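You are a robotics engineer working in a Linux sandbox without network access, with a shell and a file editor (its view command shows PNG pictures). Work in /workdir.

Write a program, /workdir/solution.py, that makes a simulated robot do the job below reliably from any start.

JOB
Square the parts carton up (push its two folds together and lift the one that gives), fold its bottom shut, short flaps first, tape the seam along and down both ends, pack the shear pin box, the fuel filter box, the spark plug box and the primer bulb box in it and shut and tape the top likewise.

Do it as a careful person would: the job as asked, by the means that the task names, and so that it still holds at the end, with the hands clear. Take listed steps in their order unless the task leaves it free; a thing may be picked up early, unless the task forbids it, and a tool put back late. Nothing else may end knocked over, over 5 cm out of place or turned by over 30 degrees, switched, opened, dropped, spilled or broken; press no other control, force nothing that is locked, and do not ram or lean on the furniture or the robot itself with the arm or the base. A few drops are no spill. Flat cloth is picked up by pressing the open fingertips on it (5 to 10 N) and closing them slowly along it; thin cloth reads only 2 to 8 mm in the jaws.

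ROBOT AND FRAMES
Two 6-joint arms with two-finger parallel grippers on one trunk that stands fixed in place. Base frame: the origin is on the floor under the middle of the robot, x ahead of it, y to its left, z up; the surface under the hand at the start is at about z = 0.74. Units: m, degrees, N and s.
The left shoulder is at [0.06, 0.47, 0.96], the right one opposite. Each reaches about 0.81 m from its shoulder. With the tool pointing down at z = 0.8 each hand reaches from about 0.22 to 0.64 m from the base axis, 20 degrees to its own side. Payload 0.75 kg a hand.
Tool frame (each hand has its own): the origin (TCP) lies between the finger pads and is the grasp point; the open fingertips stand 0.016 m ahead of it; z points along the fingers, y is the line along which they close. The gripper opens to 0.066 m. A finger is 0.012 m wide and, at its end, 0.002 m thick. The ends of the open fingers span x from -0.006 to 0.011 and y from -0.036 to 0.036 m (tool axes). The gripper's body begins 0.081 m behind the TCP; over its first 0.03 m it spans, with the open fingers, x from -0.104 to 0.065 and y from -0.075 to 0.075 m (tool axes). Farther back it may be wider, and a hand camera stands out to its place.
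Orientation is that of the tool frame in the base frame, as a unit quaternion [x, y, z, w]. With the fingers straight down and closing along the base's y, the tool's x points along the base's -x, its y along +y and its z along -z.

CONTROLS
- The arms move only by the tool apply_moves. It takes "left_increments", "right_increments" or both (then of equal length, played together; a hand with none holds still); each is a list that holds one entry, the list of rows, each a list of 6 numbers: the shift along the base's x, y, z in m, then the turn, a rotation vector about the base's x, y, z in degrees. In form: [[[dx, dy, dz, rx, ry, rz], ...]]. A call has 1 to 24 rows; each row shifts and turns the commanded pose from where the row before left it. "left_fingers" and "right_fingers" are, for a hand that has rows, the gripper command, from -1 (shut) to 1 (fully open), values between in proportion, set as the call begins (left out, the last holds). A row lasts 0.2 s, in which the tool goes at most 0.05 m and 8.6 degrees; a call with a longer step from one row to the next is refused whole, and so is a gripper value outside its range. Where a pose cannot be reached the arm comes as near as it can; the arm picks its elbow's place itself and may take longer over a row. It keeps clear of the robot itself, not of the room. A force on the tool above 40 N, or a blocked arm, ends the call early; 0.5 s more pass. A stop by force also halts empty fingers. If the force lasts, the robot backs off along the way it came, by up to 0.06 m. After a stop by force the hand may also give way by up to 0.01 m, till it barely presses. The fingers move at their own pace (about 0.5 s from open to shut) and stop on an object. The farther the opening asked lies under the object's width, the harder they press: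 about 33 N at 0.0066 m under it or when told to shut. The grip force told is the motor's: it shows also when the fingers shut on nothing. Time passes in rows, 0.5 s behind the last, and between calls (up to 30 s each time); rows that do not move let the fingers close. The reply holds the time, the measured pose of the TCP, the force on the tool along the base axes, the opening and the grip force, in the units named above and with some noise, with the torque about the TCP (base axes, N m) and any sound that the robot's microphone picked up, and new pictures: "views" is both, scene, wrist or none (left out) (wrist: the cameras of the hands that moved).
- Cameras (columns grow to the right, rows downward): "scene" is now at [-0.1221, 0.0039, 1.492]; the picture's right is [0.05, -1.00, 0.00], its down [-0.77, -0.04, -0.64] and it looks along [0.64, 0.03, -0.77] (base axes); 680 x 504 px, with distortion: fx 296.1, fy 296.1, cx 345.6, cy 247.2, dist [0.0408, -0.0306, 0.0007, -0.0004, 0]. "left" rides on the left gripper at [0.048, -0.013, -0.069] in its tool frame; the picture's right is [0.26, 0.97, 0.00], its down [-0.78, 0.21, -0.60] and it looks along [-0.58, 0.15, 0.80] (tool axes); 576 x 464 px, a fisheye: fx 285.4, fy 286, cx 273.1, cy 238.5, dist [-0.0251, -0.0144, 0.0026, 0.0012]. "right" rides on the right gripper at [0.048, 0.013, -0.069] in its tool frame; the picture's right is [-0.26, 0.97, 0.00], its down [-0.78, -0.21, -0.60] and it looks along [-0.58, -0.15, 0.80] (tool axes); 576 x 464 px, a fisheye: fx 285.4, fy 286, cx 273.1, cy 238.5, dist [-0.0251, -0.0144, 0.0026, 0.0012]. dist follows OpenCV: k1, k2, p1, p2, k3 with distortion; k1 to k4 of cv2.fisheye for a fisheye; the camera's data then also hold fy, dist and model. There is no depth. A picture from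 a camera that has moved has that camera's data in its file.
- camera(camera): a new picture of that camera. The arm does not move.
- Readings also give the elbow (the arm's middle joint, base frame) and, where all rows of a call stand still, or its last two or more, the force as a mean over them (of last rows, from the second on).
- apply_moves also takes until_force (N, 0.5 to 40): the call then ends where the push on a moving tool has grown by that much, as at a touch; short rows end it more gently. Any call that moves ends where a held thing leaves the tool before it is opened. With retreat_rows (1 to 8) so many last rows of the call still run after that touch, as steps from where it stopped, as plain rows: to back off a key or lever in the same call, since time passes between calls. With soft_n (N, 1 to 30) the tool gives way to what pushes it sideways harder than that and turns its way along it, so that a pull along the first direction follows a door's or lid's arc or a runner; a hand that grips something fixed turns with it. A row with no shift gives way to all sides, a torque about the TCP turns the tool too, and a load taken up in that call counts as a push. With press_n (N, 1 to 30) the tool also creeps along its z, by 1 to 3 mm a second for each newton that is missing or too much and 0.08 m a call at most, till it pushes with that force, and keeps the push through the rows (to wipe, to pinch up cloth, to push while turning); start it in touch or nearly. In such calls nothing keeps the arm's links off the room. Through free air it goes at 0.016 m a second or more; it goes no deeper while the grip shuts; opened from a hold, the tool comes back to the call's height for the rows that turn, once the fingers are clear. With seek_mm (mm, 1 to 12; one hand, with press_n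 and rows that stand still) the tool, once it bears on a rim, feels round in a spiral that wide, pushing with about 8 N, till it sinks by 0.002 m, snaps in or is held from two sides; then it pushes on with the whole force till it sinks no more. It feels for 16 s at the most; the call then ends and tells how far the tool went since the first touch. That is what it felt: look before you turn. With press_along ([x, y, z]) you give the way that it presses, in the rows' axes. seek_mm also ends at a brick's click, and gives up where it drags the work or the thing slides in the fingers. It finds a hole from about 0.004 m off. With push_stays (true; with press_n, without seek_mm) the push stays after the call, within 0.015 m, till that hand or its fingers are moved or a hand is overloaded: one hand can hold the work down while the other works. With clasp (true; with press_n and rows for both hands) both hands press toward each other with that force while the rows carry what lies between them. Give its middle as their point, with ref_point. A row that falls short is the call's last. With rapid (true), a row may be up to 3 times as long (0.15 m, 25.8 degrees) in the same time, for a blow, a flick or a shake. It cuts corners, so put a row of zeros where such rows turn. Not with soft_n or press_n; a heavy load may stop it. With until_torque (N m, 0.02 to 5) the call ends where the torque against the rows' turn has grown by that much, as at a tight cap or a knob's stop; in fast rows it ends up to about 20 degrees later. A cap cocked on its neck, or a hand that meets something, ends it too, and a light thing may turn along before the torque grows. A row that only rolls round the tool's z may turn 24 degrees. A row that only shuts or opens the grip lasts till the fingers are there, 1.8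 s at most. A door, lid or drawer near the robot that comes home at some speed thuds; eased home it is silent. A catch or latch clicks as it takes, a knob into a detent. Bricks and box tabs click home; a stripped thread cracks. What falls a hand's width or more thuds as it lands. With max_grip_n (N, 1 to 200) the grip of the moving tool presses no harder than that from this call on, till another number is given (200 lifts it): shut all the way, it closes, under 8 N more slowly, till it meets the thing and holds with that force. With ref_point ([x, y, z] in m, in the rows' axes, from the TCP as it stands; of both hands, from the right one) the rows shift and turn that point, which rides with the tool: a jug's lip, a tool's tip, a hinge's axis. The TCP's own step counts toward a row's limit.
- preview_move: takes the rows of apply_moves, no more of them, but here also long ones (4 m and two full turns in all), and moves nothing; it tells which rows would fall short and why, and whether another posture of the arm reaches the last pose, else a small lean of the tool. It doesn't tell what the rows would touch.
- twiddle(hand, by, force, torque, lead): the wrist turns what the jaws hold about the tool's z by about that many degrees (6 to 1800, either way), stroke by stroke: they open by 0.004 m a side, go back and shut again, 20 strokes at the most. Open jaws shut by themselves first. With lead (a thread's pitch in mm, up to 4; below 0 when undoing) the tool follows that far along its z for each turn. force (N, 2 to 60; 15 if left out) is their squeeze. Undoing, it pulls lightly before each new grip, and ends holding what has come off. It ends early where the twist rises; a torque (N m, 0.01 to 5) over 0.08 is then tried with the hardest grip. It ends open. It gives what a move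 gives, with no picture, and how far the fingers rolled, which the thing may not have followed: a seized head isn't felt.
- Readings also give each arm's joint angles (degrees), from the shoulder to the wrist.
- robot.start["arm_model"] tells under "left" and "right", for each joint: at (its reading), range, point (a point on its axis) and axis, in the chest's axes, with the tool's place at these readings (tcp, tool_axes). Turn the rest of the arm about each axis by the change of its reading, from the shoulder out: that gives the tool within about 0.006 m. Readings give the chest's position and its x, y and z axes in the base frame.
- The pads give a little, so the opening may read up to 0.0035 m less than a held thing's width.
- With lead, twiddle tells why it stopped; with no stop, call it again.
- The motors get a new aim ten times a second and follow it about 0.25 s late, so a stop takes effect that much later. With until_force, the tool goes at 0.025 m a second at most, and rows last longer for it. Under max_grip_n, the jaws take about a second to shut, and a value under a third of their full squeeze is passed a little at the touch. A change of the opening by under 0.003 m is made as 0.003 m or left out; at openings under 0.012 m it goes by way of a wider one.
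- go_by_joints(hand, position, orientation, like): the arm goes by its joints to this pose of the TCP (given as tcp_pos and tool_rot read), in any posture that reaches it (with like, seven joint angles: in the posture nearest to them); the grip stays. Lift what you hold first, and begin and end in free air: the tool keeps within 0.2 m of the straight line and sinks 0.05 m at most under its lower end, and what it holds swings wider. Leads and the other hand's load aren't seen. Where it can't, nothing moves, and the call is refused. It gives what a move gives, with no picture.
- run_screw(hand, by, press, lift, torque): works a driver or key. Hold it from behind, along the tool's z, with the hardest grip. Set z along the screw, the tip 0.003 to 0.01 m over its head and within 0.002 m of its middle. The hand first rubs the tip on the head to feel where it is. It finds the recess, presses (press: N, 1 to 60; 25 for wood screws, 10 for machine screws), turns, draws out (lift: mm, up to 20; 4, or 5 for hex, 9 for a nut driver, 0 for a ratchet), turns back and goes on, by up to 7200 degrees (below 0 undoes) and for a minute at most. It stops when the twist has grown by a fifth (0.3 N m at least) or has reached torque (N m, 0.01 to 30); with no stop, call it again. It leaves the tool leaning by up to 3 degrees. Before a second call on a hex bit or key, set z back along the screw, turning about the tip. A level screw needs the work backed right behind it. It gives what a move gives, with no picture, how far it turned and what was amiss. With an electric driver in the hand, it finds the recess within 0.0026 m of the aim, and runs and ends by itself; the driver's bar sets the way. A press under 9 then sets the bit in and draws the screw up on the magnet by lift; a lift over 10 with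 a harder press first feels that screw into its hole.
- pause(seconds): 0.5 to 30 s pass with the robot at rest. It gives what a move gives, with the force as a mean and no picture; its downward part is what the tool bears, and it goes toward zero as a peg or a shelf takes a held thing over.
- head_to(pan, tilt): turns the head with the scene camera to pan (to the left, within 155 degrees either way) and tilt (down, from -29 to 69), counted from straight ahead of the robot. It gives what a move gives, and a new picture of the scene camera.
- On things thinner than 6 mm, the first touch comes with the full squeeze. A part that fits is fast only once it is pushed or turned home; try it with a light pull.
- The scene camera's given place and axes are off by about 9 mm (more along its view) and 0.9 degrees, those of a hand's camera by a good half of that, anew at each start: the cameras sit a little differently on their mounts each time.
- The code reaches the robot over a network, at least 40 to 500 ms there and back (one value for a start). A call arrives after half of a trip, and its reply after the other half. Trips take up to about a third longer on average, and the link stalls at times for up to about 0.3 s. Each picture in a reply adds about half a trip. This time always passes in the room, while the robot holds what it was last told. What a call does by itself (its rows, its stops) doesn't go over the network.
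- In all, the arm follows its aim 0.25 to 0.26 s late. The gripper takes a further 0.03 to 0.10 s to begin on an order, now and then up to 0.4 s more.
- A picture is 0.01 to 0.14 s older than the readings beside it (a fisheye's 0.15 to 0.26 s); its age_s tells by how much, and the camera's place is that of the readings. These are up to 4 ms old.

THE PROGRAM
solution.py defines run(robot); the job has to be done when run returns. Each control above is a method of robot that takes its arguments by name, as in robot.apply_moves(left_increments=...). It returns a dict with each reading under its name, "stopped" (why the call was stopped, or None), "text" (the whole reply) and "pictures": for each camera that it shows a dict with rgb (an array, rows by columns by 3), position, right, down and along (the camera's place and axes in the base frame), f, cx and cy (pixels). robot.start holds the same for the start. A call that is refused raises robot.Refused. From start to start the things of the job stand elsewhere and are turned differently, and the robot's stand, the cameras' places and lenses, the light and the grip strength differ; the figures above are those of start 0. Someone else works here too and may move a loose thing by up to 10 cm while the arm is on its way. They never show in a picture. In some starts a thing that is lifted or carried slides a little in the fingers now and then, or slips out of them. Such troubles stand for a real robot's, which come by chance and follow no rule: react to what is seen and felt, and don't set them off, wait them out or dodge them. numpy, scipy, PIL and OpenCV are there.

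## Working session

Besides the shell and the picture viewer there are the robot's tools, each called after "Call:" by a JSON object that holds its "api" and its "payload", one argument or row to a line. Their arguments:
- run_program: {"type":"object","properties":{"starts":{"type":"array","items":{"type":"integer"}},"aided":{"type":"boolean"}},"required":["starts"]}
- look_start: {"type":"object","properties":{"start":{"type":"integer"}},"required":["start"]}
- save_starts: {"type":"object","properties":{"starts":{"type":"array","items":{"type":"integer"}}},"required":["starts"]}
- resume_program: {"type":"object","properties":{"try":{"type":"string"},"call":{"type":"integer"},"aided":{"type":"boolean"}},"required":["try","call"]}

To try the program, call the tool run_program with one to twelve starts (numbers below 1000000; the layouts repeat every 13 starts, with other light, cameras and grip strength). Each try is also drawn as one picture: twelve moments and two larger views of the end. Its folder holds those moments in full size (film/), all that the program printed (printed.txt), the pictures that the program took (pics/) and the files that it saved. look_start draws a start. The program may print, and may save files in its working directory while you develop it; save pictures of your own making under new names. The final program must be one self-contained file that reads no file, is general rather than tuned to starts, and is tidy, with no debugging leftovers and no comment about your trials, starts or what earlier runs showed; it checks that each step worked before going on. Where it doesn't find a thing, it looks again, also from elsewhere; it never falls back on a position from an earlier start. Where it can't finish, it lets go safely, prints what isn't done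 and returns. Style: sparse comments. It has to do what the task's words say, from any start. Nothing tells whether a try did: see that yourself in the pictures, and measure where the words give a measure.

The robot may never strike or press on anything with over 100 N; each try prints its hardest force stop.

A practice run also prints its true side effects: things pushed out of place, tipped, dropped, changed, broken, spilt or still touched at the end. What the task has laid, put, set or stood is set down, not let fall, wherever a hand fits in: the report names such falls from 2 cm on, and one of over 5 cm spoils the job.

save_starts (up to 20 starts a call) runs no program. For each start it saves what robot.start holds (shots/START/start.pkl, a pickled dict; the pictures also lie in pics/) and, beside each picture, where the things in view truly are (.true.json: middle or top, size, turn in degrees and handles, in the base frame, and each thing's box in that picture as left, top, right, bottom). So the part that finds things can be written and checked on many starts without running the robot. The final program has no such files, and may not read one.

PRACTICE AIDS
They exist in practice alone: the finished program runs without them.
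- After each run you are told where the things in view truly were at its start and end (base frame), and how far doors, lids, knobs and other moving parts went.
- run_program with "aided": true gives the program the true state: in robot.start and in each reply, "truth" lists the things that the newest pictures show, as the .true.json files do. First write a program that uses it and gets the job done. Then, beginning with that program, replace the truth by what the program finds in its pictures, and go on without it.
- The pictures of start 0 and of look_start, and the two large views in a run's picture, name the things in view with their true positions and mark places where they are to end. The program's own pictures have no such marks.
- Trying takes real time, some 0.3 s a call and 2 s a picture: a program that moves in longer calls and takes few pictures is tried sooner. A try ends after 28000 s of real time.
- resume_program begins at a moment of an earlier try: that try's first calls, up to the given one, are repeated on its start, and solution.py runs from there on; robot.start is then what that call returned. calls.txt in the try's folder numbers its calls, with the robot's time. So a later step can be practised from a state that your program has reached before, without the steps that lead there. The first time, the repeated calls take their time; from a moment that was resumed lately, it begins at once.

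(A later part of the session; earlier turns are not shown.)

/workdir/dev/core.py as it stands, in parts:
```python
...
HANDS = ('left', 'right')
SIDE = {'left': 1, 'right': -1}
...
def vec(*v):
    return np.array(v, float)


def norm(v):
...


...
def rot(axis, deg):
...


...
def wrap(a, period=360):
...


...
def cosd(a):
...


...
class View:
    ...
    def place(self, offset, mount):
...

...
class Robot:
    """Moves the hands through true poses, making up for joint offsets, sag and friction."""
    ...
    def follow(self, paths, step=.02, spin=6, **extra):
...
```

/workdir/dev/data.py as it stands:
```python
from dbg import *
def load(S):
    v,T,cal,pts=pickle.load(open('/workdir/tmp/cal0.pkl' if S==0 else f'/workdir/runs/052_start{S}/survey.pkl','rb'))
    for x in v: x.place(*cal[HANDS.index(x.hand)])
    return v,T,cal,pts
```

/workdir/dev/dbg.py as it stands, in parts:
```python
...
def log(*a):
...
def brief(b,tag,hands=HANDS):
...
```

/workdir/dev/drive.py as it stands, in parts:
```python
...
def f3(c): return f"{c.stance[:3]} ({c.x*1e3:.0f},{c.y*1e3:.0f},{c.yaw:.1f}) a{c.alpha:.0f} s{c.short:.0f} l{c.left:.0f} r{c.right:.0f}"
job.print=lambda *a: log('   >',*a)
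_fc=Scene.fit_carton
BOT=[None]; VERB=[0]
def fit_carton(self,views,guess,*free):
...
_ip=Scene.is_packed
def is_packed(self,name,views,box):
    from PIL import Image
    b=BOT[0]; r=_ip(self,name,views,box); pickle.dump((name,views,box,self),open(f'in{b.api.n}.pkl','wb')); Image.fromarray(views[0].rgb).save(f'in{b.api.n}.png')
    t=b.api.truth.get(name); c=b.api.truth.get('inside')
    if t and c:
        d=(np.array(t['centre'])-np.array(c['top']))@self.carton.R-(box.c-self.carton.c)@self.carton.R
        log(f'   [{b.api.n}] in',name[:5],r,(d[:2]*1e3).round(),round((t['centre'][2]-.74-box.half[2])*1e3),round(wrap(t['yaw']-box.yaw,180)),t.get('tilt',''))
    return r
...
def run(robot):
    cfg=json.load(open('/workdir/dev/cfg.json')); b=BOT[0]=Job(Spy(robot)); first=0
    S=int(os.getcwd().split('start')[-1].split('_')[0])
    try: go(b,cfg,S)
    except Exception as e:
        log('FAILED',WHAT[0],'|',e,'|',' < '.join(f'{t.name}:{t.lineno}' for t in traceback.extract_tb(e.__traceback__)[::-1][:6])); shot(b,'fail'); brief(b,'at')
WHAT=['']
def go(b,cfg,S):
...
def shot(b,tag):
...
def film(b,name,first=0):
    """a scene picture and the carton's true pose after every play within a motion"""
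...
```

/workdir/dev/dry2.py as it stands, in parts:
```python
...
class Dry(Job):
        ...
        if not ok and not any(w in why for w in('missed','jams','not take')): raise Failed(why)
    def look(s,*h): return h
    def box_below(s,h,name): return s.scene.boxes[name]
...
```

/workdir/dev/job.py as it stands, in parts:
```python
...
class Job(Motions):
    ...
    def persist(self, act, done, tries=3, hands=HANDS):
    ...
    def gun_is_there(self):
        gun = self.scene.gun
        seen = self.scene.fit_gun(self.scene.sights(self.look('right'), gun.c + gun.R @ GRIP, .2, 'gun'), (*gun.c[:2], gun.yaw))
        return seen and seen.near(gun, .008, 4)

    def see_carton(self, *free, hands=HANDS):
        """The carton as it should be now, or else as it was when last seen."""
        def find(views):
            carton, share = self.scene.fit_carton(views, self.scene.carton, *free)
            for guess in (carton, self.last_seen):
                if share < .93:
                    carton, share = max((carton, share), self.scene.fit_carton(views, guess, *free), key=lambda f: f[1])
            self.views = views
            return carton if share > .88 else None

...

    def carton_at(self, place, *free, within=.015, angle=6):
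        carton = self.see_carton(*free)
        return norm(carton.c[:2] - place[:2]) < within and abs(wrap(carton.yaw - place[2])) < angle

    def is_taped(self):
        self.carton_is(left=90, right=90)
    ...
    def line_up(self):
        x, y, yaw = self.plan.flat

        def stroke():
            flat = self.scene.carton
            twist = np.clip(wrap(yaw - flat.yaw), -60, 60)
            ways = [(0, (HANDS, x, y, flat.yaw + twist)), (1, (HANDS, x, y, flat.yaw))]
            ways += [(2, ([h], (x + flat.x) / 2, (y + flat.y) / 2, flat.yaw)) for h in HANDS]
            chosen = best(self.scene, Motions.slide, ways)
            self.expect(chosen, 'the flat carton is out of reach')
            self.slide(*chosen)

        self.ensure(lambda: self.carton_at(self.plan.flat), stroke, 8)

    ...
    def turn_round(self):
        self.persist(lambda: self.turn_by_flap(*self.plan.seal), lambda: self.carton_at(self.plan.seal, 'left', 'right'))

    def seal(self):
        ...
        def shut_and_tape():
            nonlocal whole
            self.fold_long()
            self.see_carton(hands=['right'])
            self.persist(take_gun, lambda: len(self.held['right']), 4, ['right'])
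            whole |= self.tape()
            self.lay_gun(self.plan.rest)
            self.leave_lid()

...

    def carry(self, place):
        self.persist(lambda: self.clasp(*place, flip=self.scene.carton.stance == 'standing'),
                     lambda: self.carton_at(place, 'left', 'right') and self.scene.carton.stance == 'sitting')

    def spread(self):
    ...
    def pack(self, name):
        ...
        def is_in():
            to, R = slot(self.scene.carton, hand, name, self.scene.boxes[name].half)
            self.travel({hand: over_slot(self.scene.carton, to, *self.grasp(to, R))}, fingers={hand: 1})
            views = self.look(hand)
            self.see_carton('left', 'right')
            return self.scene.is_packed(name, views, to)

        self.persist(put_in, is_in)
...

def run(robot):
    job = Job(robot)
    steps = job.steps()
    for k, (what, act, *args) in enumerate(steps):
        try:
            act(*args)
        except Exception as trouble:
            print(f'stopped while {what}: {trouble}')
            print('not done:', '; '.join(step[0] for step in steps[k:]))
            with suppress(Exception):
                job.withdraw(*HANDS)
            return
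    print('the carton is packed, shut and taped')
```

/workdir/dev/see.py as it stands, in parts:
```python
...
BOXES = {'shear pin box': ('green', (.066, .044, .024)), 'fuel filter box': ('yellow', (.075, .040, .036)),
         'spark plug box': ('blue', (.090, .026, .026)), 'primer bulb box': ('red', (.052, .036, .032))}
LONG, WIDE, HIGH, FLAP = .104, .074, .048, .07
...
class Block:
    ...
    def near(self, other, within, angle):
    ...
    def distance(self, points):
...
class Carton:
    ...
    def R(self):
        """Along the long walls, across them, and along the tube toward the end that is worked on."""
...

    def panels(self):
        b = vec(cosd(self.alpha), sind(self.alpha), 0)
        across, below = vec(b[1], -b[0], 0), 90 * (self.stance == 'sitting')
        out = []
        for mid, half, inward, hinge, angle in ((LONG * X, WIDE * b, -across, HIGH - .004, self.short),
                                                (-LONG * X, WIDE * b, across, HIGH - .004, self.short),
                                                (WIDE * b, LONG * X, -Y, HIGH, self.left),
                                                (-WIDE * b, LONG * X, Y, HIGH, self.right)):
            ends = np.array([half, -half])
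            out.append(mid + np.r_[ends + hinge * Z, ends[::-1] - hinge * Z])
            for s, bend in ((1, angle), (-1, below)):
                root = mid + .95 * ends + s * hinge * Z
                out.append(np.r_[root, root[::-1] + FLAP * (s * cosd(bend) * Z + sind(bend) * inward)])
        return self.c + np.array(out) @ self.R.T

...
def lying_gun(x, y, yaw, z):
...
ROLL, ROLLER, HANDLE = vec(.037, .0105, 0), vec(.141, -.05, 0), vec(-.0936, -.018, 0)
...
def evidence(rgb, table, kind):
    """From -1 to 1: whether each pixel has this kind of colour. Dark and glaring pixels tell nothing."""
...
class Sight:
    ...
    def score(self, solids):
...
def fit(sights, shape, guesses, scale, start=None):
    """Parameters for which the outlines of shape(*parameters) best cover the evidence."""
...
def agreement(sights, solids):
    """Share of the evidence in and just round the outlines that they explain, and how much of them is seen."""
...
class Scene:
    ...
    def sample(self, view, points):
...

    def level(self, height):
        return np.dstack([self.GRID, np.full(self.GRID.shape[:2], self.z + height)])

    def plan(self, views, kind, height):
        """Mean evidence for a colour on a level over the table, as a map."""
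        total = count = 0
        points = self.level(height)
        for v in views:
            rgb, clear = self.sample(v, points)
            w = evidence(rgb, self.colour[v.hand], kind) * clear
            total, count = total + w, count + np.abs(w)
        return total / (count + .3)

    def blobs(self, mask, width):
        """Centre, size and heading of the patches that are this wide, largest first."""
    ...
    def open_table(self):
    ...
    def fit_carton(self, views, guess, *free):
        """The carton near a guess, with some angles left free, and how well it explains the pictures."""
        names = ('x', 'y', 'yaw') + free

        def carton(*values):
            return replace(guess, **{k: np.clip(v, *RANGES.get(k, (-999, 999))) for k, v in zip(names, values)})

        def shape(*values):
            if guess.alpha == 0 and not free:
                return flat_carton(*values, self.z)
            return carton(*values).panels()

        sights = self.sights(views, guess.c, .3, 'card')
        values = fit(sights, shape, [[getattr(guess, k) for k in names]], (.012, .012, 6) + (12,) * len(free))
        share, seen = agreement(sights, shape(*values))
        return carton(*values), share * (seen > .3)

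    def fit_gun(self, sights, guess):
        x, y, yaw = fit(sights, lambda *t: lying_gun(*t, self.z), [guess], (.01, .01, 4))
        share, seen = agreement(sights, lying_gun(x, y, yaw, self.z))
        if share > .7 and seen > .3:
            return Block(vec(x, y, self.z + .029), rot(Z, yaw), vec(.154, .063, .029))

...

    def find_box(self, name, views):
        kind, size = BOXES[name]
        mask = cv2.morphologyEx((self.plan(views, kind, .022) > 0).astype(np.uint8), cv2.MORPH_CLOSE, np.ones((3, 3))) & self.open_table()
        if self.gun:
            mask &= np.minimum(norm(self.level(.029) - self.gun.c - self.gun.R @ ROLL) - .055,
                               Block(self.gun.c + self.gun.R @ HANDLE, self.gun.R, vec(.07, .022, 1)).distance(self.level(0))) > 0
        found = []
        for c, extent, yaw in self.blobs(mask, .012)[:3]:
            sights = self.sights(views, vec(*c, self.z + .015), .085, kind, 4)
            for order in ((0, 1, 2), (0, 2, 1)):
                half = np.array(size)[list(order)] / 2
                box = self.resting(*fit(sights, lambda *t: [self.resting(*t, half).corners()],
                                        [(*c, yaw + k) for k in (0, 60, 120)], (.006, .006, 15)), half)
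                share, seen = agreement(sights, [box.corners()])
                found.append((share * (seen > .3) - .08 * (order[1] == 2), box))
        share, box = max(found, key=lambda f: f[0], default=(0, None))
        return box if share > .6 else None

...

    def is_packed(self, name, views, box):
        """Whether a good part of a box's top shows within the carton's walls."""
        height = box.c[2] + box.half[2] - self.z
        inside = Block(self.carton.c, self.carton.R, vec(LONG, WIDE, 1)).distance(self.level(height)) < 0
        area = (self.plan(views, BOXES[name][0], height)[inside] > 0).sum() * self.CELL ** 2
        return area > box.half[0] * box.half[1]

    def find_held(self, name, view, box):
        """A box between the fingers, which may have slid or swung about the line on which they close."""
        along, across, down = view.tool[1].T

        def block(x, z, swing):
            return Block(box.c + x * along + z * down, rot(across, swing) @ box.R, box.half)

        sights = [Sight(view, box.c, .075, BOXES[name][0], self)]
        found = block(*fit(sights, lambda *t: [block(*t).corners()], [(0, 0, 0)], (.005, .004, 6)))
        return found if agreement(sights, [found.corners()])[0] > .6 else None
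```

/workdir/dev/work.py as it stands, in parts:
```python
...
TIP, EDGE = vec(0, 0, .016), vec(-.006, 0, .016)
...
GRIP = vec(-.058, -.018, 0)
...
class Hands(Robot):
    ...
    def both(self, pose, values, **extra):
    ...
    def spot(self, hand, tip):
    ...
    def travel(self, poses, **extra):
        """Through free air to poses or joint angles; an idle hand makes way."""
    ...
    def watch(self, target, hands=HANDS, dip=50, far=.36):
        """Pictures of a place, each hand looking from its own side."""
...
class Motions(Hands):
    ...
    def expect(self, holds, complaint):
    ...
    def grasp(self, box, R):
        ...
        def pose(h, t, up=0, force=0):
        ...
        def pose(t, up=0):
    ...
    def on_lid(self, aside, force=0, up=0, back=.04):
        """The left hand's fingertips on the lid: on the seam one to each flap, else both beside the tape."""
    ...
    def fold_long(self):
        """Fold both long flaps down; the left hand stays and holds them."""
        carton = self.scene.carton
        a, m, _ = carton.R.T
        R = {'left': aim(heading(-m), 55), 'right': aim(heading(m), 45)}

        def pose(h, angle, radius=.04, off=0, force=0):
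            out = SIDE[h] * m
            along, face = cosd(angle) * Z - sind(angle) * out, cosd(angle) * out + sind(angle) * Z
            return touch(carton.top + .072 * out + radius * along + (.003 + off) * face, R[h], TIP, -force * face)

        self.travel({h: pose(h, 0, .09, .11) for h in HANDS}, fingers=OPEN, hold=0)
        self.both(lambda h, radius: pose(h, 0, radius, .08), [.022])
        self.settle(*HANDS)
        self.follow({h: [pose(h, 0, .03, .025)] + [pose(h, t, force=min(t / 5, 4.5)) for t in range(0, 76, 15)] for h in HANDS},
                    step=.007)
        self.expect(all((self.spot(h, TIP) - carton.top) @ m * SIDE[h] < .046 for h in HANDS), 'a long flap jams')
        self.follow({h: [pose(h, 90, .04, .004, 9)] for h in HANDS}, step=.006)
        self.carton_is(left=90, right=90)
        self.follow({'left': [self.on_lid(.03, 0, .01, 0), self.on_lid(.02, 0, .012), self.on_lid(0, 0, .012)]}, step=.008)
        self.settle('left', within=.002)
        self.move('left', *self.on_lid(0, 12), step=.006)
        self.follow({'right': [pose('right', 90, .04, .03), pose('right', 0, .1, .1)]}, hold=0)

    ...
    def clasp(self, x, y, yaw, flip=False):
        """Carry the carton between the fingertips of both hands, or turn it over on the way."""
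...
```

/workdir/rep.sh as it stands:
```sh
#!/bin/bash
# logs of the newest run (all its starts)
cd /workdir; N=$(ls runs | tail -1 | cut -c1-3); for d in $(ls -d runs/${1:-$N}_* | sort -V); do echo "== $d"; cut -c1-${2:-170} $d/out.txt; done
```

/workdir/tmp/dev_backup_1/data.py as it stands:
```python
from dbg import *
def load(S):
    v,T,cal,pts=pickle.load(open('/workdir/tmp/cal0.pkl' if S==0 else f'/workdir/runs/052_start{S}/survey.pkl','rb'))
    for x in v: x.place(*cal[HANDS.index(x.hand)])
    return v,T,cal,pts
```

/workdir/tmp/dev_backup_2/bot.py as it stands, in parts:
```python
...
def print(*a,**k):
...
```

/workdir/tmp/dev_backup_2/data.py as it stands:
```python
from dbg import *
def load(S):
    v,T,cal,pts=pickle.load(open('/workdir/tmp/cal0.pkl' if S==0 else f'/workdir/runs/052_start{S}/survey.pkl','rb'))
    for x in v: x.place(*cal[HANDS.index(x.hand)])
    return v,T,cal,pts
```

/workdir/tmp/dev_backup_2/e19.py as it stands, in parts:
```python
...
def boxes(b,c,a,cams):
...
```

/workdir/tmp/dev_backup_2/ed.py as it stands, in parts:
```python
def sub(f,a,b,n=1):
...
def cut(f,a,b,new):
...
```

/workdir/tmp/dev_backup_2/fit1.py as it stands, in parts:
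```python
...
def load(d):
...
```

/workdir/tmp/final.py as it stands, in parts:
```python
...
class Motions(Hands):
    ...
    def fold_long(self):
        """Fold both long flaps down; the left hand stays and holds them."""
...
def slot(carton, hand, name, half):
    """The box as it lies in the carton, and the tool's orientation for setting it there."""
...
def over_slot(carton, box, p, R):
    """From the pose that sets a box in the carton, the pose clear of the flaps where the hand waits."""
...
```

```bash
cd /workdir; ./rep.sh 083 190; cat runs/083_start0/ck.txt; echo; cat runs/083_start1/ck.txt
```

```text
== runs/083_start0
ck1 46
   flat (0.435,-0.030,-90) fold (0.390,0.000,-90) seal (0.395,-0.050,-22) pack (0.385,0.000,0) rrll rest [ 0 -2] -34 {'table': 1.3}
   [147] held prime (array([3., 0., 3.]), 32)
ck5 156
ck7 188
ck10 246
  !! call 252 stopped in row 4 (left hand): the held thing left the tool; the commanded pose is now the measured one
   [260] fit sta (389,-1,-90.3) a90 s81 l5 r1 d(0,-2,0.8) q0.96 | a88 s96/94 l0/-0
   [293] fit sta (387,-99,12.1) a90 s81 l90 r90 d(-14,-46,33.8) q0.88 | a87 s96/94 l1/53
   [293] fit sta (388,-98,12.6) a90 s81 l90 r90 d(1,1,0.5) q0.86 | a87 s96/94 l1/53
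   [293] fit sta (388,-100,13.1) a90 s81 l3 r2 d(-12,-47,34.8) q0.90 | a87 s96/94 l1/53
  !! call 297 right hand OOR: row 24 (row 24: the arm would meet the other arm; short by 0.004 m and 1.0 degrees) | stopped in row 24 (right hand): the force on the
   > not yet: stopped in row 24 (right hand): the force on the tool passed its limit at 40 N (the readings are from after the stop) (hand on the other arm); the commanded pose is now the mea
   > not yet: the tape gun is out of reach
   > not yet: the tape gun is out of reach
   > not yet: the tape gun is out of reach
   > not yet: the tape gun is out of reach
   > not yet: the tape gun is out of reach
   > not yet: the tape gun is out of reach
   > not yet: the tape gun is out of reach
   > not yet: the tape gun is out of reach
   > not yet: the tape gun is out of reach
   > not yet: the tape gun is out of reach
   > not yet: the tape gun is out of reach
   > not yet: the tape gun is out of reach
   > not yet: the tape gun is out of reach
   > not yet: the tape gun is out of reach
   > not yet: the tape gun is out of reach
   > not yet: the tape gun is out of reach
   > not yet: the tape gun is out of reach
   > not yet: the tape gun is out of reach
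   > not yet: the tape gun is out of reach
   > not yet: the tape gun is out of reach
   > not yet: the tape gun is out of reach
   > not yet: the tape gun is out of reach
   > not yet: the tape gun is out of reach
   > not yet: the tape gun is out of reach
   > not yet: the tape gun is out of reach
   > not yet: the tape gun is out of reach
   > not yet: the tape gun is out of reach
   [530] fit sta (390,-107,14.5) a90 s81 l90 r90 d(2,-7,1.4) q0.82 | a87 s96/94 l1/53
   [530] fit sta (390,-106,14.3) a90 s81 l90 r90 d(0,1,-0.2) q0.82 | a87 s96/94 l1/53
   [530] fit sta (384,-106,11.5) a90 s81 l3 r2 d(-4,-6,-1.6) q0.80 | a87 s96/94 l1/53
   [534] fit sta (385,-103,13.3) a90 s81 l90 r90 d(-3,-3,0.2) q0.78 | a87 s96/94 l1/53
   [534] fit sta (386,-103,13.8) a90 s81 l90 r90 d(1,-0,0.5) q0.78 | a87 s96/94 l1/53
   [534] fit sta (382,-103,11.3) a90 s81 l3 r2 d(-6,-3,-1.8) q0.74 | a87 s96/94 l1/53
   [538] fit sta (385,-107,10.7) a90 s81 l90 r90 d(-4,-7,-2.4) q0.81 | a87 s96/94 l1/53
   [538] fit sta (386,-107,9.8) a90 s81 l90 r90 d(1,0,-1.0) q0.81 | a87 s96/94 l1/53
   [538] fit sta (386,-107,12.0) a90 s81 l3 r2 d(-3,-7,-1.1) q0.71 | a87 s96/94 l1/53
   [542] fit sta (387,-106,11.0) a90 s81 l90 r90 d(-1,-5,-2.1) q0.85 | a87 s96/94 l1/53
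   [542] fit sta (385,-105,11.0) a90 s81 l90 r90 d(-2,0,0.0) q0.86 | a87 s96/94 l1/53
   [542] fit sta (384,-107,11.3) a90 s81 l3 r2 d(-5,-7,-1.8) q0.97 | a87 s96/94 l1/53
   [546] fit sta (390,-107,15.7) a90 s81 l90 r90 d(2,-7,2.6) q0.81 | a87 s96/94 l1/53
   [546] fit sta (390,-106,14.8) a90 s81 l90 r90 d(-0,1,-0.9) q0.82 | a87 s96/94 l1/53
   [546] fit sta (384,-104,11.1) a90 s81 l3 r2 d(-4,-4,-2.0) q0.80 | a87 s96/94 l1/53
   [550] fit sta (389,-101,13.3) a90 s81 l90 r90 d(0,-1,0.2) q0.00 | a87 s96/94 l1/53
   [550] fit sta (389,-101,13.2) a90 s81 l90 r90 d(0,-0,-0.1) q0.00 | a87 s96/94 l1/53
   [550] fit sta (392,-93,12.1) a90 s81 l3 r2 d(3,7,-1.0) q0.00 | a87 s96/94 l1/53
   [554] fit sta (396,-97,31.2) a90 s81 l90 r90 d(8,3,18.1) q0.93 | a87 s96/94 l1/53
   [554] fit sta (380,-103,8.3) a90 s81 l3 r2 d(-9,-3,-4.8) q0.95 | a87 s96/94 l1/53
   [558] fit sta (391,-105,15.7) a90 s81 l90 r90 d(2,-5,2.6) q0.81 | a87 s96/94 l1/53
   [558] fit sta (390,-105,14.2) a90 s81 l90 r90 d(-0,-1,-1.5) q0.82 | a87 s96/94 l1/53
   [558] fit sta (384,-104,11.5) a90 s81 l3 r2 d(-4,-4,-1.6) q0.80 | a87 s96/94 l1/53
   [562] fit sta (389,-104,15.4) a90 s81 l90 r90 d(0,-4,2.3) q0.87 | a87 s96/94 l1/53
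   [562] fit sta (388,-104,14.7) a90 s81 l90 r90 d(-0,1,-0.7) q0.87 | a87 s96/94 l1/53
   [562] fit sta (387,-109,13.3) a90 s81 l3 r2 d(-1,-9,0.2) q0.86 | a87 s96/94 l1/53
   [566] fit sta (388,-100,13.1) a90 s81 l90 r90 d(0,0,0.0) q0.00 | a87 s96/94 l0/53
   [566] fit sta (388,-100,13.1) a90 s81 l90 r90 d(0,0,0.0) q0.00 | a87 s96/94 l0/53
   [566] fit sta (388,-100,13.1) a90 s81 l3 r2 d(0,0,0.0) q0.00 | a87 s96/94 l0/53
FAILED shutting and taping the bottom | the carton is not found | expect:168 < search:107 < see_carton:148 < is_taped:157 < is_taped:25 < <lambda>:262
[567] at l [429 421 967] e[0 1 0] F[2 0 1] w66 | r [ 456   17 1003] e[-1 -1  1] F[-1 -1  0] w66
== runs/083_start1
ck1 46
   flat (0.435,-0.030,-90) fold (0.390,0.000,-90) seal (0.395,-0.050,-22) pack (0.385,0.000,0) rrll rest [0 0] -27 {'table': 1.8}
   [142] held prime (array([-4.,  0.,  1.]), 0)
ck5 153
ck7 188
ck10 246
   [263] fit sta (391,-2,-88.3) a90 s76 l0 r2 d(-1,-0,0.1) q0.97 | a88 s95/94 l1/-4
  !! call 342 heard: snap
   [364] taped True ###############... #################. 1.00 rrrrrrrrrrrrrs
ck13 365
ck15 393
   [427] in shear True [0. 0.] 7 1 7
   [461] in fuel  False [-1.  1.] 6 0 8
   > not yet: it does not come out right
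   [514] in fuel  False [-3.  1.] 6 0 8
   > not yet: the fuel filter box is not found
   [567] in fuel  False [-1.  2.] 6 0 8
   > not yet: the fuel filter box is not found
FAILED packing the fuel filter box | the fuel filter box is not found | persist:41 < pack:292 < go:73 < run:52
[568] at l [ 321  153 1010] e[ 1 -1 -2] F[ 4 -3  1] w66 | r [ 319 -155 1011] e[-1 -1 -1] F[-3 -3 -3] w66
1:46 2:72 3:100 4:128 5:156 6:172 7:188 8:214 9:232 10:246 11:261 12:277 
1:46 2:73 3:99 4:125 5:153 6:172 7:188 8:214 9:231 10:246 11:264 12:280 13:365 14:380 15:393 16:428 
```

```bash
cd /workdir; sed -n '258,296p' runs/083_start0/calls.txt | cut -c1-160; ls runs/083_start0 runs/083_start0/film | head -60 | tr '\n' ' '; python3 mos.py 2 1 runs/083_start1/in427.png runs/083_start1/in461.png
```

```text
258 479.4 s pause
259 479.5 s camera
260 479.7 s camera
261 481.4 s pause
262 483.9 s apply_moves
263 485.6 s apply_moves
264 487.0 s apply_moves
265 488.5 s apply_moves
266 489.9 s apply_moves
267 491.6 s apply_moves
268 497.0 s apply_moves
269 498.0 s apply_moves
270 499.6 s apply_moves
271 501.3 s apply_moves
272 502.5 s apply_moves
273 506.6 s apply_moves
274 507.7 s pause
275 507.9 s camera
276 508.1 s camera
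277 509.8 s pause
278 512.5 s apply_moves
279 514.3 s apply_moves
280 515.8 s apply_moves
281 517.3 s apply_moves
282 518.8 s apply_moves
283 524.3 s apply_moves
284 525.8 s apply_moves
285 529.9 s apply_moves
286 531.3 s apply_moves
287 532.8 s apply_moves
288 534.2 s apply_moves
289 536.0 s apply_moves
290 538.9 s apply_moves
291 541.4 s apply_moves
292 542.5 s pause
293 542.6 s camera
294 546.9 s apply_moves
295 548.0 s pause
296 548.1 s camera
runs/083_start0: calls.txt ck.txt ck01.pkl ck02.pkl ck03.pkl ck04.pkl ck05.pkl ck06.pkl ck07.pkl ck08.pkl ck09.pkl ck10.pkl ck11.pkl ck12.pkl film film.png fit0176.pkl fit0187.pkl fit0192.pkl fit0213.pkl fit0231.pkl fit0245.pkl fit0260.pkl fit0276.pkl fit0293.pkl fit0530.pkl fit0534.pkl fit0538.pkl fit0542.pkl fit0546.pkl fit0550.pkl fit0554.pkl fit0558.pkl fit0562.pkl fit0566.pkl held120.pkl held147.pkl held62.pkl held90.pkl out.txt pics printed.txt s0567_fail_scene.png solution.py  runs/083_start0/film: 00_0s.png 01_36s.png 02_62s.png 03_124s.png 04_175s.png 05_244s.png 06_306s.png 07_425s.png 08_593s.png 09_771s.png 10_855s.png 11_927s.png (1152, 464)
```

View /workdir/tmp/m.png

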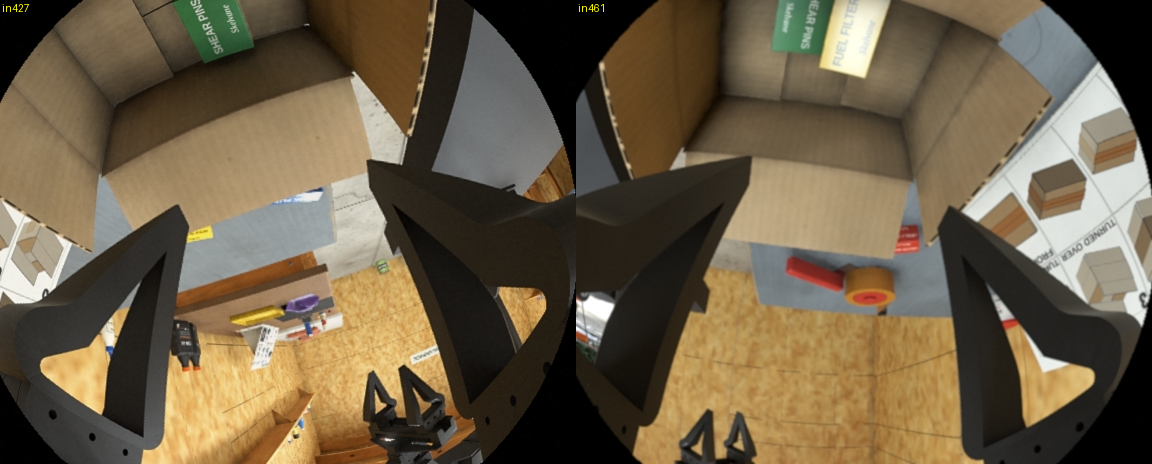

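```bash
cd /workdir; cat > dev/cfg.json <<'EOF'
{"run":"083","step":12,"stop":13,"snap":0,"pre":"film(b,'fold_long'); Job.seal=lambda s:s.fold_long()"}
EOF
ls runs/083_start0/pics | sed -n '60,90p' | tr '\n' ' '
```

```text
111_left.png 121_left.json 121_left.png 126_left.json 126_left.png 130_left.json 130_left.png 145_left.json 145_left.png 153_left.json 153_left.png 158_right.json 158_right.png 162_right.json 162_right.png 176_right.json 176_right.png 185_right.json 185_right.png 189_right.json 189_right.png 193_right.json 193_right.png 202_right.json 202_right.png 207_left.json 207_left.png 208_right.json 208_right.png 219_left.json 219_left.png 
```

Call:
{"api": "resume_program", "payload": {
  "try": "083_start0",
  "call": 277,
  "aided": true
}}

```text
start 0: the program ran to its end; ended at 540 s after 21 calls; force stops 0; side effects: none; picture: runs/084_start0/film.png
truly, at the start (base frame, m): shear pin box middle [0.334, -0.263, 0.752], turned -90.0 degrees; parts carton inside top [0.304, 0.028, 0.813], turned -89.0 degrees; fuel filter box middle [0.548, 0.179, 0.758], turned 134.0 degrees; spark plug box middle [0.325, 0.206, 0.753], turned 172.0 degrees; primer bulb box middle [0.612, -0.16, 0.756], turned -104.0 degrees; parts carton back wall middle [0.348, -0.111, 0.751], turned to 178.0 degrees (shut 90.0, open 0.0); parts carton back bottom flap middle [0.264, -0.112, 0.751], turned to 0.0 degrees (shut 90.0, open 0.0); parts carton back top flap middle [0.431, -0.11, 0.751], turned to 0.0 degrees (shut 90.0, open 0.0); parts carton left wall middle [0.346, 0.059, 0.748], turned to 2.0 degrees (shut 90.0, open 0.0); parts carton left bottom flap middle [0.266, 0.058, 0.748], turned to 0.0 degrees (shut 90.0, open 0.0);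 parts carton front bottom flap middle [0.262, 0.028, 0.742], turned to 0.0 degrees (shut 90.0, open 0.0); parts carton front top flap middle [0.43, 0.03, 0.742], turned to 0.0 degrees (shut 90.0, open 0.0); parts carton left top flap middle [0.426, 0.06, 0.748], turned to 0.0 degrees (shut 90.0, open 0.0); red tape gun middle [0.445, -0.406, 0.769], turned 10.0 degrees
truly, at the end (base frame, m): parts carton middle [0.365, -0.029, 0.859], turned -167.0 degrees; shear pin box middle [0.338, -0.583, 0.752], turned 159.0 degrees; parts carton inside top [0.382, -0.099, 0.901], turned -167.0 degrees; fuel filter box middle [0.551, 0.288, 0.758], turned 160.0 degrees; spark plug box middle [0.314, 0.317, 0.753], turned 150.0 degrees; primer bulb box middle [0.602, -0.61, 0.756], turned 166.0 degrees; parts carton front bottom flap middle [0.366, -0.03, 0.943], turned to 1.5 degrees (shut 90.0, open 0.0); parts carton right bottom flap middle [0.314, -0.116, 0.901], turned to 93.6 degrees (shut 90.0, open 0.0); parts carton left bottom flap middle [0.443, -0.084, 0.899], turned to 96.2 degrees (shut 90.0, open 0.0); parts carton front top flap middle [0.365, -0.03, 0.775], turned to 1.0 degrees (shut 90.0, open 0.0); parts carton right wall middle [0.279, -0.123, 0.859], turned to 87.2 degrees (shut 90.0, open 0.0); parts carton back bottom flap middle [0.385, -0.143, 0.929], turned to 53.0 degrees (shut 90.0, open 0.0); parts carton left wall middle [0.478, -0.077, 0.859], turned to 87.2 degrees (shut 90.0, open 0.0); parts carton back wall middle [0.391, -0.171, 0.859], turned to 92.8 degrees (shut 90.0, open 0.0); parts carton right top flap middle [0.28, -0.123, 0.779], turned to 0.8 degrees (shut 90.0, open 0.0); parts carton left top flap middle [0.478, -0.077,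 0.779], turned to -1.3 degrees (shut 90.0, open 0.0)
truly, parts that move: parts carton back wall turns from 90 (shut) to 0 (open) degrees: 178 at the start, 45 to 178 on the way, 92.8 at the end; parts carton back bottom flap turns from 90 (shut) to 0 (open) degrees: 0 at the start, -9.3 to 90.4 on the way, 53 at the end; parts carton back top flap turns from 90 (shut) to 0 (open) degrees: 0 at the start, -1.1 to 6.3 on the way, 0.2 at the end; parts carton left wall turns from 90 (shut) to 0 (open) degrees: 2 at the start, 2 to 135 on the way, 87.2 at the end; parts carton left bottom flap turns from 90 (shut) to 0 (open) degrees: 0 at the start, 0 to 161.8 on the way, 96.2 at the end; parts carton front bottom flap turns from 90 (shut) to 0 (open) degrees: 0 at the start, 0 to 4 on the way, 1.5 at the end; parts carton front top flap turns from 90 (shut) to 0 (open) degrees: 0 at the start, -2 to 3.6 on the way, 1 at the end; parts carton left top flap turns from 90 (shut) to 0 (open) degrees: 0 at the start, -1.8 to 0 on the way, -1.3 at the end
```

```bash
cd /workdir; ./rep.sh 084 190; cd runs/084_start0; python3 ../../mos.py 4 1.3 $(for f in s0*fold_long*; do echo "$PWD/$f:230,130,480,330"; done | head -8)
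```

```text
== runs/084_start0
   [279] [0.401, -0.051, 0.901] 159.0 [0. 0. 1.] rb94 lb96 l e[-1  2 -4] w66.0 r e[ 0  1 -2] w66.0
   [281] [0.401, -0.051, 0.901] 159.0 [0. 0. 1.] rb94 lb96 l e[0 0 0] w66.0 r e[-1 -1 -1] w66.0
   [283] [0.401, -0.051, 0.901] 159.0 [0. 0. 1.] rb94 lb96 r e[-1  1 -1] w66.0
   [285] [0.401, -0.051, 0.901] 159.0 [0. 0. 1.] rb94 lb96 r e[0 0 0] w66.0
   [287] [0.39, -0.079, 0.901] 159.0 [0. 0. 1.] bb84 rb94 lb96 bt6 l e[  6   9 -12] w66.0 r e[ 1 -2 -3] w66.0
   [289] [0.389, -0.082, 0.901] 160.0 [0. 0. 1.] bb90 rb94 lb96 bt6 l e[ 5  8 -9] w66.0 r e[ 0 -3 -4] w66.0
   [291] [0.383, -0.104, 0.901] -169.0 [0. 0. 1.] fb4 bb90 lb96 rb94 l e[ 3  2 -2] w66.0
   [293] [0.383, -0.104, 0.901] -168.0 [0. 0. 1.] fb4 bb90 lb96 rb94 l e[-1  1  0] w66.0
   [295] [0.383, -0.104, 0.901] -168.0 [0. 0. 1.] bb90 lb96 rb94 l e[ -7   5 -26] w66.0
   [297] [0.382, -0.099, 0.901] -167.0 [0. 0. 1.] rb94 lb96 bb53 r e[ 2 -1 -2] w66.0
ck13 298
(1300, 520)
```

View /workdir/tmp/m.png

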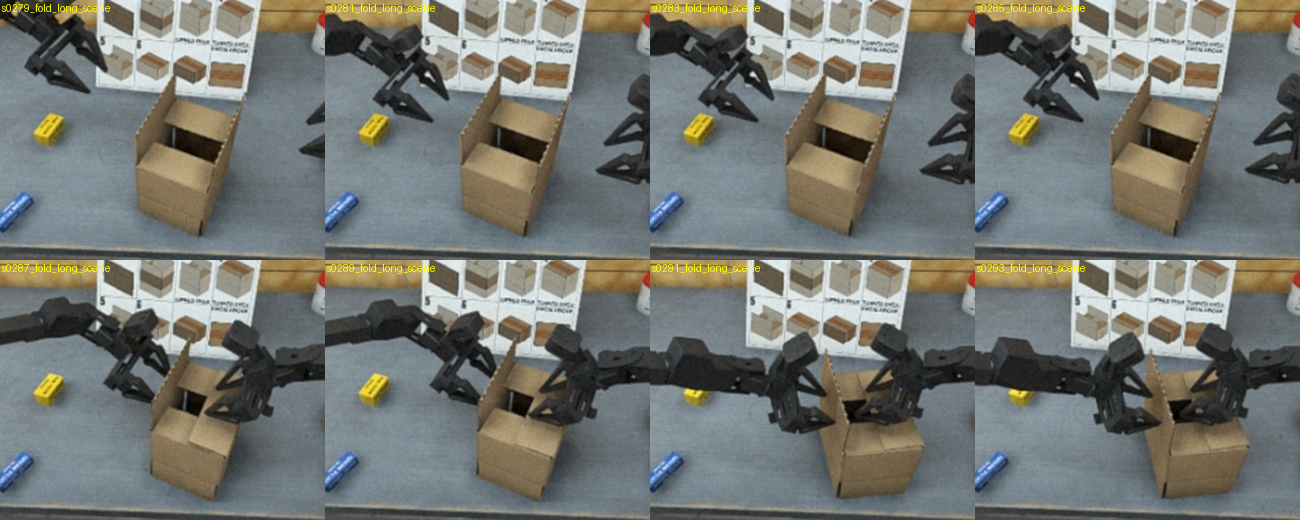

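```bash
cd /workdir; sed -n '292,312p' runs/083_start0/calls.txt | tr '\n' ';'; ls runs/083_start0/pics | grep png | tail -n +48 | head -30 | tr '\n' ' '; P=runs/083_start0/pics; python3 mos.py 3 .8 $(ls $P/*right.png | awk -F/ '{n=substr($NF,1,3)+0; if(n>=292 && n<=316) print}' | head -3)
```

```text
292 542.5 s pause;293 542.6 s camera;294 546.9 s apply_moves;295 548.0 s pause;296 548.1 s camera;297 554.0 s apply_moves;298 556.1 s pause;299 557.6 s apply_moves;300 559.2 s apply_moves;301 561.7 s apply_moves;302 562.5 s go_by_joints;303 568.0 s apply_moves;304 569.2 s pause;305 569.3 s camera;306 571.7 s pause;307 573.2 s apply_moves;308 574.8 s apply_moves;309 576.5 s apply_moves;310 577.4 s go_by_joints;311 578.8 s apply_moves;312 580.0 s pause;225_right.png 248_left.png 249_right.png 267_left.png 268_right.png 282_left.png 283_right.png 299_left.png 300_right.png 316_left.png 317_right.png 335_right.png 338_right.png 348_right.png 356_right.png 364_right.png 373_right.png 381_right.png 389_right.png 398_right.png 406_right.png 414_right.png 423_right.png 431_right.png 439_right.png 448_right.png 456_right.png 464_right.png 472_right.png 481_right.png (1380, 371)
```

View /workdir/tmp/m.png

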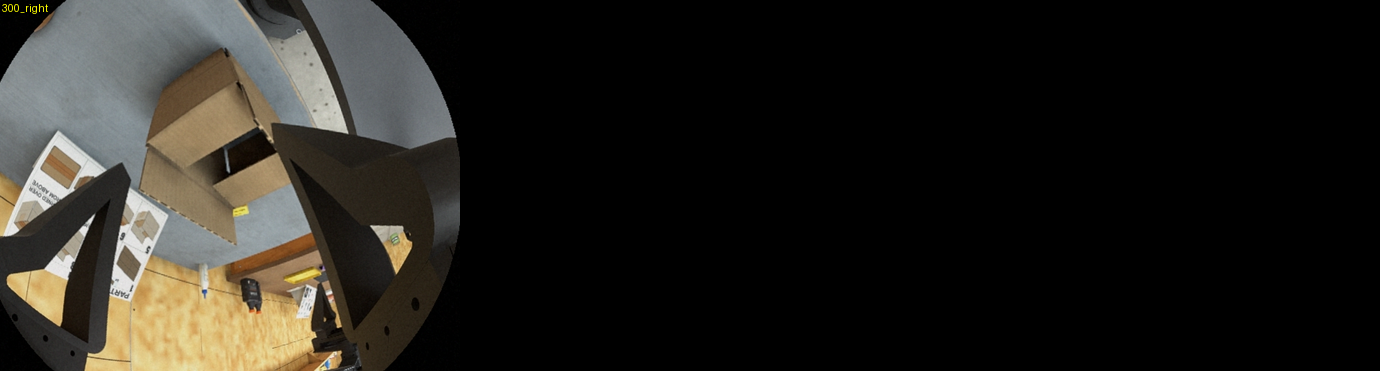

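```bash
cd /workdir; P=runs/083_start0/pics; python3 mos.py 3 .8 $P/335_right.png $P/338_right.png $P/348_right.png
```

```text
(1380, 371)
```

View /workdir/tmp/m.png

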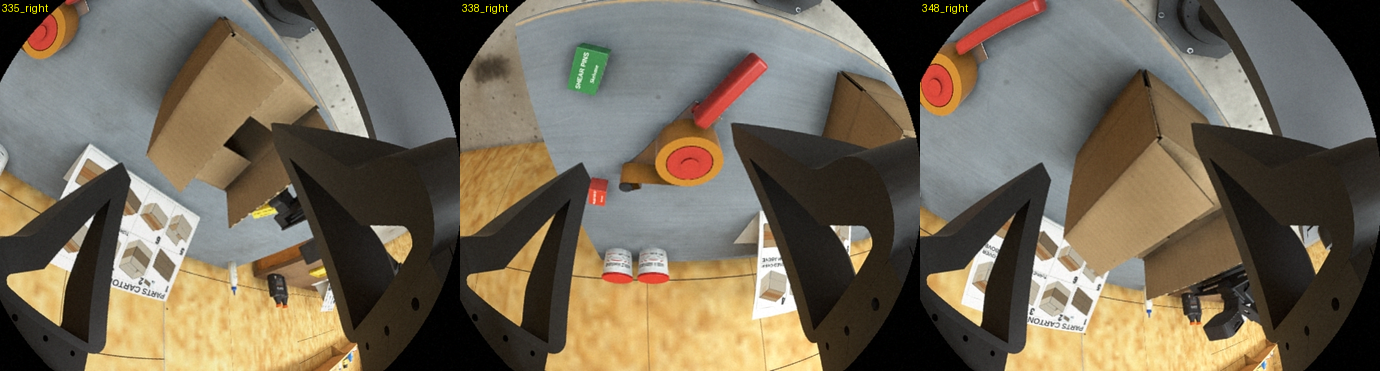

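```bash
cd /workdir/dev; df -h /workdir | tail -1; cat > /tmp/e1.py <<'EOF'
from ed import *
sub('work.py','''        self.follow({h: [pose(h, 0, .03, .025)] + [pose(h, t, force=min(t / 5, 4.5)) for t in range(0, 76, 15)] for h in HANDS},
                    step=.007)
        self.expect(all((self.spot(h, TIP) - carton.top) @ m * SIDE[h] < .046 for h in HANDS), 'a long flap jams')
        self.follow({h: [pose(h, 90, .04, .004, 9)] for h in HANDS}, step=.006)
''','''        self.both(lambda h, off: pose(h, 0, .03, off), [.025], step=.007, hold=0)
        self.follow({'left': [pose('left', 0, .032, 0, 3 * cosd(t)) for t in (90, 45, *range(15, 91, 15))],
                     'right': [pose('right', 0, .048, .012), *fold('right')]}, step=.007)
        self.follow({'left': [pose('left', 0, .04, .008), *fold('left')]}, step=.007)
        self.expect(all((self.spot(h, TIP) - carton.top) @ m * SIDE[h] < .04 for h in HANDS), 'a long flap jams')
''')
sub('work.py','''        self.travel({h: pose(h, 0, .09, .11) for h in HANDS}''','''        def fold(h):
            return [pose(h, t, .048, 0, min(1.5 + t / 10, 4)) for t in range(0, 76, 15)] + [pose(h, 90, .048, .004, 11)]

        self.travel({h: pose(h, 0, .09, .11) for h in HANDS}''')
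sub('work.py','''        """Fold both long flaps down; the left hand stays and holds them."""''','''        """Fold the long flaps down, each while the other hand steadies the carton; the left stays and holds both."""''')
sub('work.py','def pose(h, angle, radius=.04, off=0, force=0):','def pose(h, angle, radius, off=0, force=0):')
sub('work.py',"[pose('right', 90, .04, .03), pose('right', 0, .1, .1)]","[pose('right', 90, .048, .03), pose('right', 0, .1, .1)]")
sub('work.py',"self.on_lid(.03, 0, .01, 0)","self.on_lid(.024, 0, .01, 0)")
sub('see.py',"names = ('x', 'y', 'yaw') + free","names = ('x', 'y', 'yaw', *dict.fromkeys(free))")
sub('see.py',"(.012, .012, 6) + (12,) * len(free))","(.012, .012, 6, 12, 12, 12, 12)[:len(names)])")
cut('see.py','    def fit_gun','    def find_box','''    def fit_gun(self, views, guess):
        """The gun near a guess, if the outline fits and the handle is red."""
        sights = self.sights(views, vec(*guess[:2], self.z + .03), .24, 'gun')
        x, y, yaw = fit(sights, lambda *t: lying_gun(*t, self.z), [guess], (.01, .01, 4))
        share, seen = agreement(sights, lying_gun(x, y, yaw, self.z))
        gun = Block(vec(x, y, self.z + .029), rot(Z, yaw), vec(.154, .063, .029))
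        handle = gun.c + (HANDLE + np.arange(-.05, .05, .004)[None, :, None] * X) @ gun.R.T
        red = max(self.evidence(v, handle, 'red').mean() for v in views)
        return gun if share > .7 and seen > .3 and red > .2 else None

    def find_gun(self, views):
        def about_roll(x, y, yaw):
            return (*(vec(x, y, 0) - rot(Z, yaw) @ ROLL)[:2], yaw)

        spots = [c for c, _, _ in self.blobs((self.plan(views, 'gun', .04) > 0) & self.open_table(), .06)]
        for c in sorted(spots, key=lambda c: norm(c - self.gun.c[:2]) if self.gun else 0):
            sights = self.sights(views, vec(*c, self.z + .03), .24, 'gun')
            c = fit(sights, lambda x, y: lying_gun(*about_roll(x, y, 0), self.z)[:1], [c], (.02, .02))
            gun = self.fit_gun(views, max((about_roll(*c, yaw) for yaw in range(-180, 180, 5)),
                                          key=lambda g: sum(s.score(lying_gun(*g, self.z)) for s in sights)))
            if gun:
                return gun

''')
sub('see.py','''    def level(self, height):''','''    def evidence(self, view, points, kind):
        rgb, clear = self.sample(view, points)
        return evidence(rgb, self.colour[view.hand], kind) * clear

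    def level(self, height):''')
sub('see.py','''        total = count = 0
        points = self.level(height)
        for v in views:
            rgb, clear = self.sample(v, points)
            w = evidence(rgb, self.colour[v.hand], kind) * clear
            total, count = total + w, count + np.abs(w)
        return total / (count + .3)
''','''        w = np.array([self.evidence(v, self.level(height), kind) for v in views])
        return w.sum(0) / (np.abs(w).sum(0) + .3)
''')
sub('see.py','''                found.append((share * (seen > .3) - .08 * (order[1] == 2), box))''','''                strayed = name in self.boxes and norm(box.c - self.boxes[name].c) > .15
                found.append((share * (seen > .3) - .08 * (order[1] == 2) - .15 * strayed, box))''')
cut('see.py','    def is_packed','    def find_held','''    def is_packed(self, name, views, box):
        """Whether a good part of a box's top shows within the carton's walls; yellow may be burnt out to white."""
        kind, points = BOXES[name][0], self.level(box.c[2] + box.half[2] - self.z)
        points = points[Block(self.carton.c, self.carton.R, vec(LONG - .01, WIDE - .006, 1)).distance(points) < 0][None]
        shown = np.zeros(points.shape[:2], bool)
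        for view in views:
            shown |= self.evidence(view, points, kind) > 0
            shown |= (kind == 'yellow') & (self.sample(view, points)[0][..., :2].min(-1) > 225)
        return shown.sum() * self.CELL ** 2 > box.half[0] * box.half[1]

''')
sub('job.py','''        gun = self.scene.gun
        seen = self.scene.fit_gun(self.scene.sights(self.look('right'), gun.c + gun.R @ GRIP, .2, 'gun'), (*gun.c[:2], gun.yaw))
''','''        gun = self.scene.gun
        seen = self.scene.fit_gun(self.look('right'), (*gun.c[:2], gun.yaw))
''')
sub('job.py','''            for guess in (carton, self.last_seen):
                if share < .93:
                    carton, share = max((carton, share), self.scene.fit_carton(views, guess, *free), key=lambda f: f[1])
''','''            guesses = [(carton,), (self.last_seen,), (replace(carton, left=30, right=30), 'left', 'right')]
            for guess in guesses[:2 + (carton.stance != 'lying')]:
                if share < .93:
                    carton, share = max((carton, share), self.scene.fit_carton(views, *guess, *free), key=lambda f: f[1])
''')
sub('job.py','''            self.fold_long()
            self.see_carton(hands=['right'])
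''','''            if not self.scene.carton.near(self.plan.seal, .025, 10):
                self.carry(self.plan.seal, self.scene.carton.stance)
            self.fold_long()
            carton = self.see_carton(hands=['right'])
            self.expect(carton.near(self.plan.seal, .035, 14) and min(carton.left, carton.right) > 70, 'the long flaps are not shut')
''')
sub('job.py','''    def carton_at(self, place, *free, within=.015, angle=6):
        carton = self.see_carton(*free)
        return norm(carton.c[:2] - place[:2]) < within and abs(wrap(carton.yaw - place[2])) < angle

''','')
sub('job.py',"self.carton_at(self.plan.flat)","self.see_carton().near(self.plan.flat)")
sub('job.py',"self.carton_at(self.plan.seal, 'left', 'right')","self.see_carton('left', 'right').near(self.plan.seal)")
sub('job.py','''    def carry(self, place):
        self.persist(lambda: self.clasp(*place, flip=self.scene.carton.stance == 'standing'),
                     lambda: self.carton_at(place, 'left', 'right') and self.scene.carton.stance == 'sitting')
''','''    def carry(self, place, stance='sitting'):
        self.persist(lambda: self.clasp(*place, flip=self.scene.carton.stance != stance),
                     lambda: self.see_carton('left', 'right').near(place) and self.scene.carton.stance == stance)
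''')
sub('see.py','''    def panels(self):''','''    def near(self, place, within=.015, angle=6):
        return norm(self.c[:2] - place[:2]) < within and abs(wrap(self.yaw - place[2])) < angle

    def panels(self):''')
sub('job.py','''            to, R = slot(self.scene.carton, hand, name, self.scene.boxes[name].half)
            self.travel({hand: over_slot(self.scene.carton, to, *self.grasp(to, R))}, fingers={hand: 1})
            views = self.look(hand)
            self.see_carton('left', 'right')
            return self.scene.is_packed(name, views, to)
''','''            to = slot(self.scene.carton, hand, name, self.scene.boxes[name].half)[0]
            views = self.watch(self.scene.carton.c, [hand], 74, .3)
            self.see_carton('left', 'right')
            return self.scene.is_packed(name, views + self.views, to)
''')
sub('drive.py','''def run(robot):''','''import hashlib,copy as _copy
LOOKS=[]; _look=Robot.look
def look(self,*hands):
    vs=_look(self,*hands); o=[]
    for v in vs: w=_copy.copy(v); w.rgb=hashlib.md5(np.ascontiguousarray(v.rgb)).hexdigest(); o.append(w)
    s=self.scene; LOOKS.append((self.api.n,o,s and (s.carton,s.gun,dict(s.boxes),s.z))); return vs
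Robot.look=look
def looks(run):
    """{call: (views, scene)} of an earlier run"""
    from PIL import Image
    d='/workdir/runs/'+run; L,scene=pickle.load(open(d+'/looks.pkl','rb')); pics={}; out={}
    for f in glob.glob(d+'/pics/*.png'): a=np.array(Image.open(f).convert('RGB')); pics[hashlib.md5(a).hexdigest()]=a
    for n,vs,st in L:
        for v in vs: v.rgb=pics.get(v.rgb)
        s=_copy.copy(scene)
        if st: s.carton,s.gun,s.boxes,s.z=st
        out[n]=vs,s
    return out
def run(robot):''')
sub('drive.py',''' shot(b,'fail'); brief(b,'at')''',''' shot(b,'fail'); brief(b,'at')
    finally: pickle.dump((LOOKS,b.scene),open('looks.pkl','wb'))''')
sub('drive.py',"job.print=lambda *a: log('   >',*a)","""SAID=[0]
def say(*a):
    log('   >',f'[{BOT[0].api.n}]',*a); SAID[0]+=1
    if SAID[0]>14: raise KeyError('too many retries')
job.print=say""")
EOF
PYTHONPATH=. python3 /tmp/e1.py; cat > cfg.json <<'EOF'
{"run":"083","step":12,"snap":0}
EOF
cat > t30.py <<'EOF'
from drive import *
for f in sorted(glob.glob('../runs/0[58]*/in*.pkl')):
    name,views,box,sc=pickle.load(open(f,'rb')); print(f[8:],name,[n[:4] for n in BOXES if _ip(sc,n,views,box)])
EOF
sed -i '1a from drive import _ip' t30.py; python3 t30.py; python3 dry2.py 0 9 | grep -v "^      "
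```

```text
/dev/vda        252G  3.9G   78G   5% /
083_start1/in427.pkl shear pin box ['shea']
083_start1/in461.pkl fuel filter box ['shea', 'fuel']
083_start1/in514.pkl fuel filter box ['shea', 'fuel']
083_start1/in567.pkl fuel filter box ['shea', 'fuel']
layout 0
   1 FAILED packing the shear pin box | 'Dry' object has no attribute 'views' | is_in:289 < persist:38 < pack:291 < <module>:63
   4s
layout 9
   1 FAILED packing the shear pin box | 'Dry' object has no attribute 'views' | is_in:289 < persist:38 < pack:291 < <module>:63
   4s
```

```bash
cd /workdir/dev; sed -i 's/def look(s,\*h): return h/views=[]\n    def look(s,*h): return list(h)/' dry2.py; python3 dry2.py 0 9 | grep -v "^      "
```

```text
layout 0
   5s
layout 9
   5s
```

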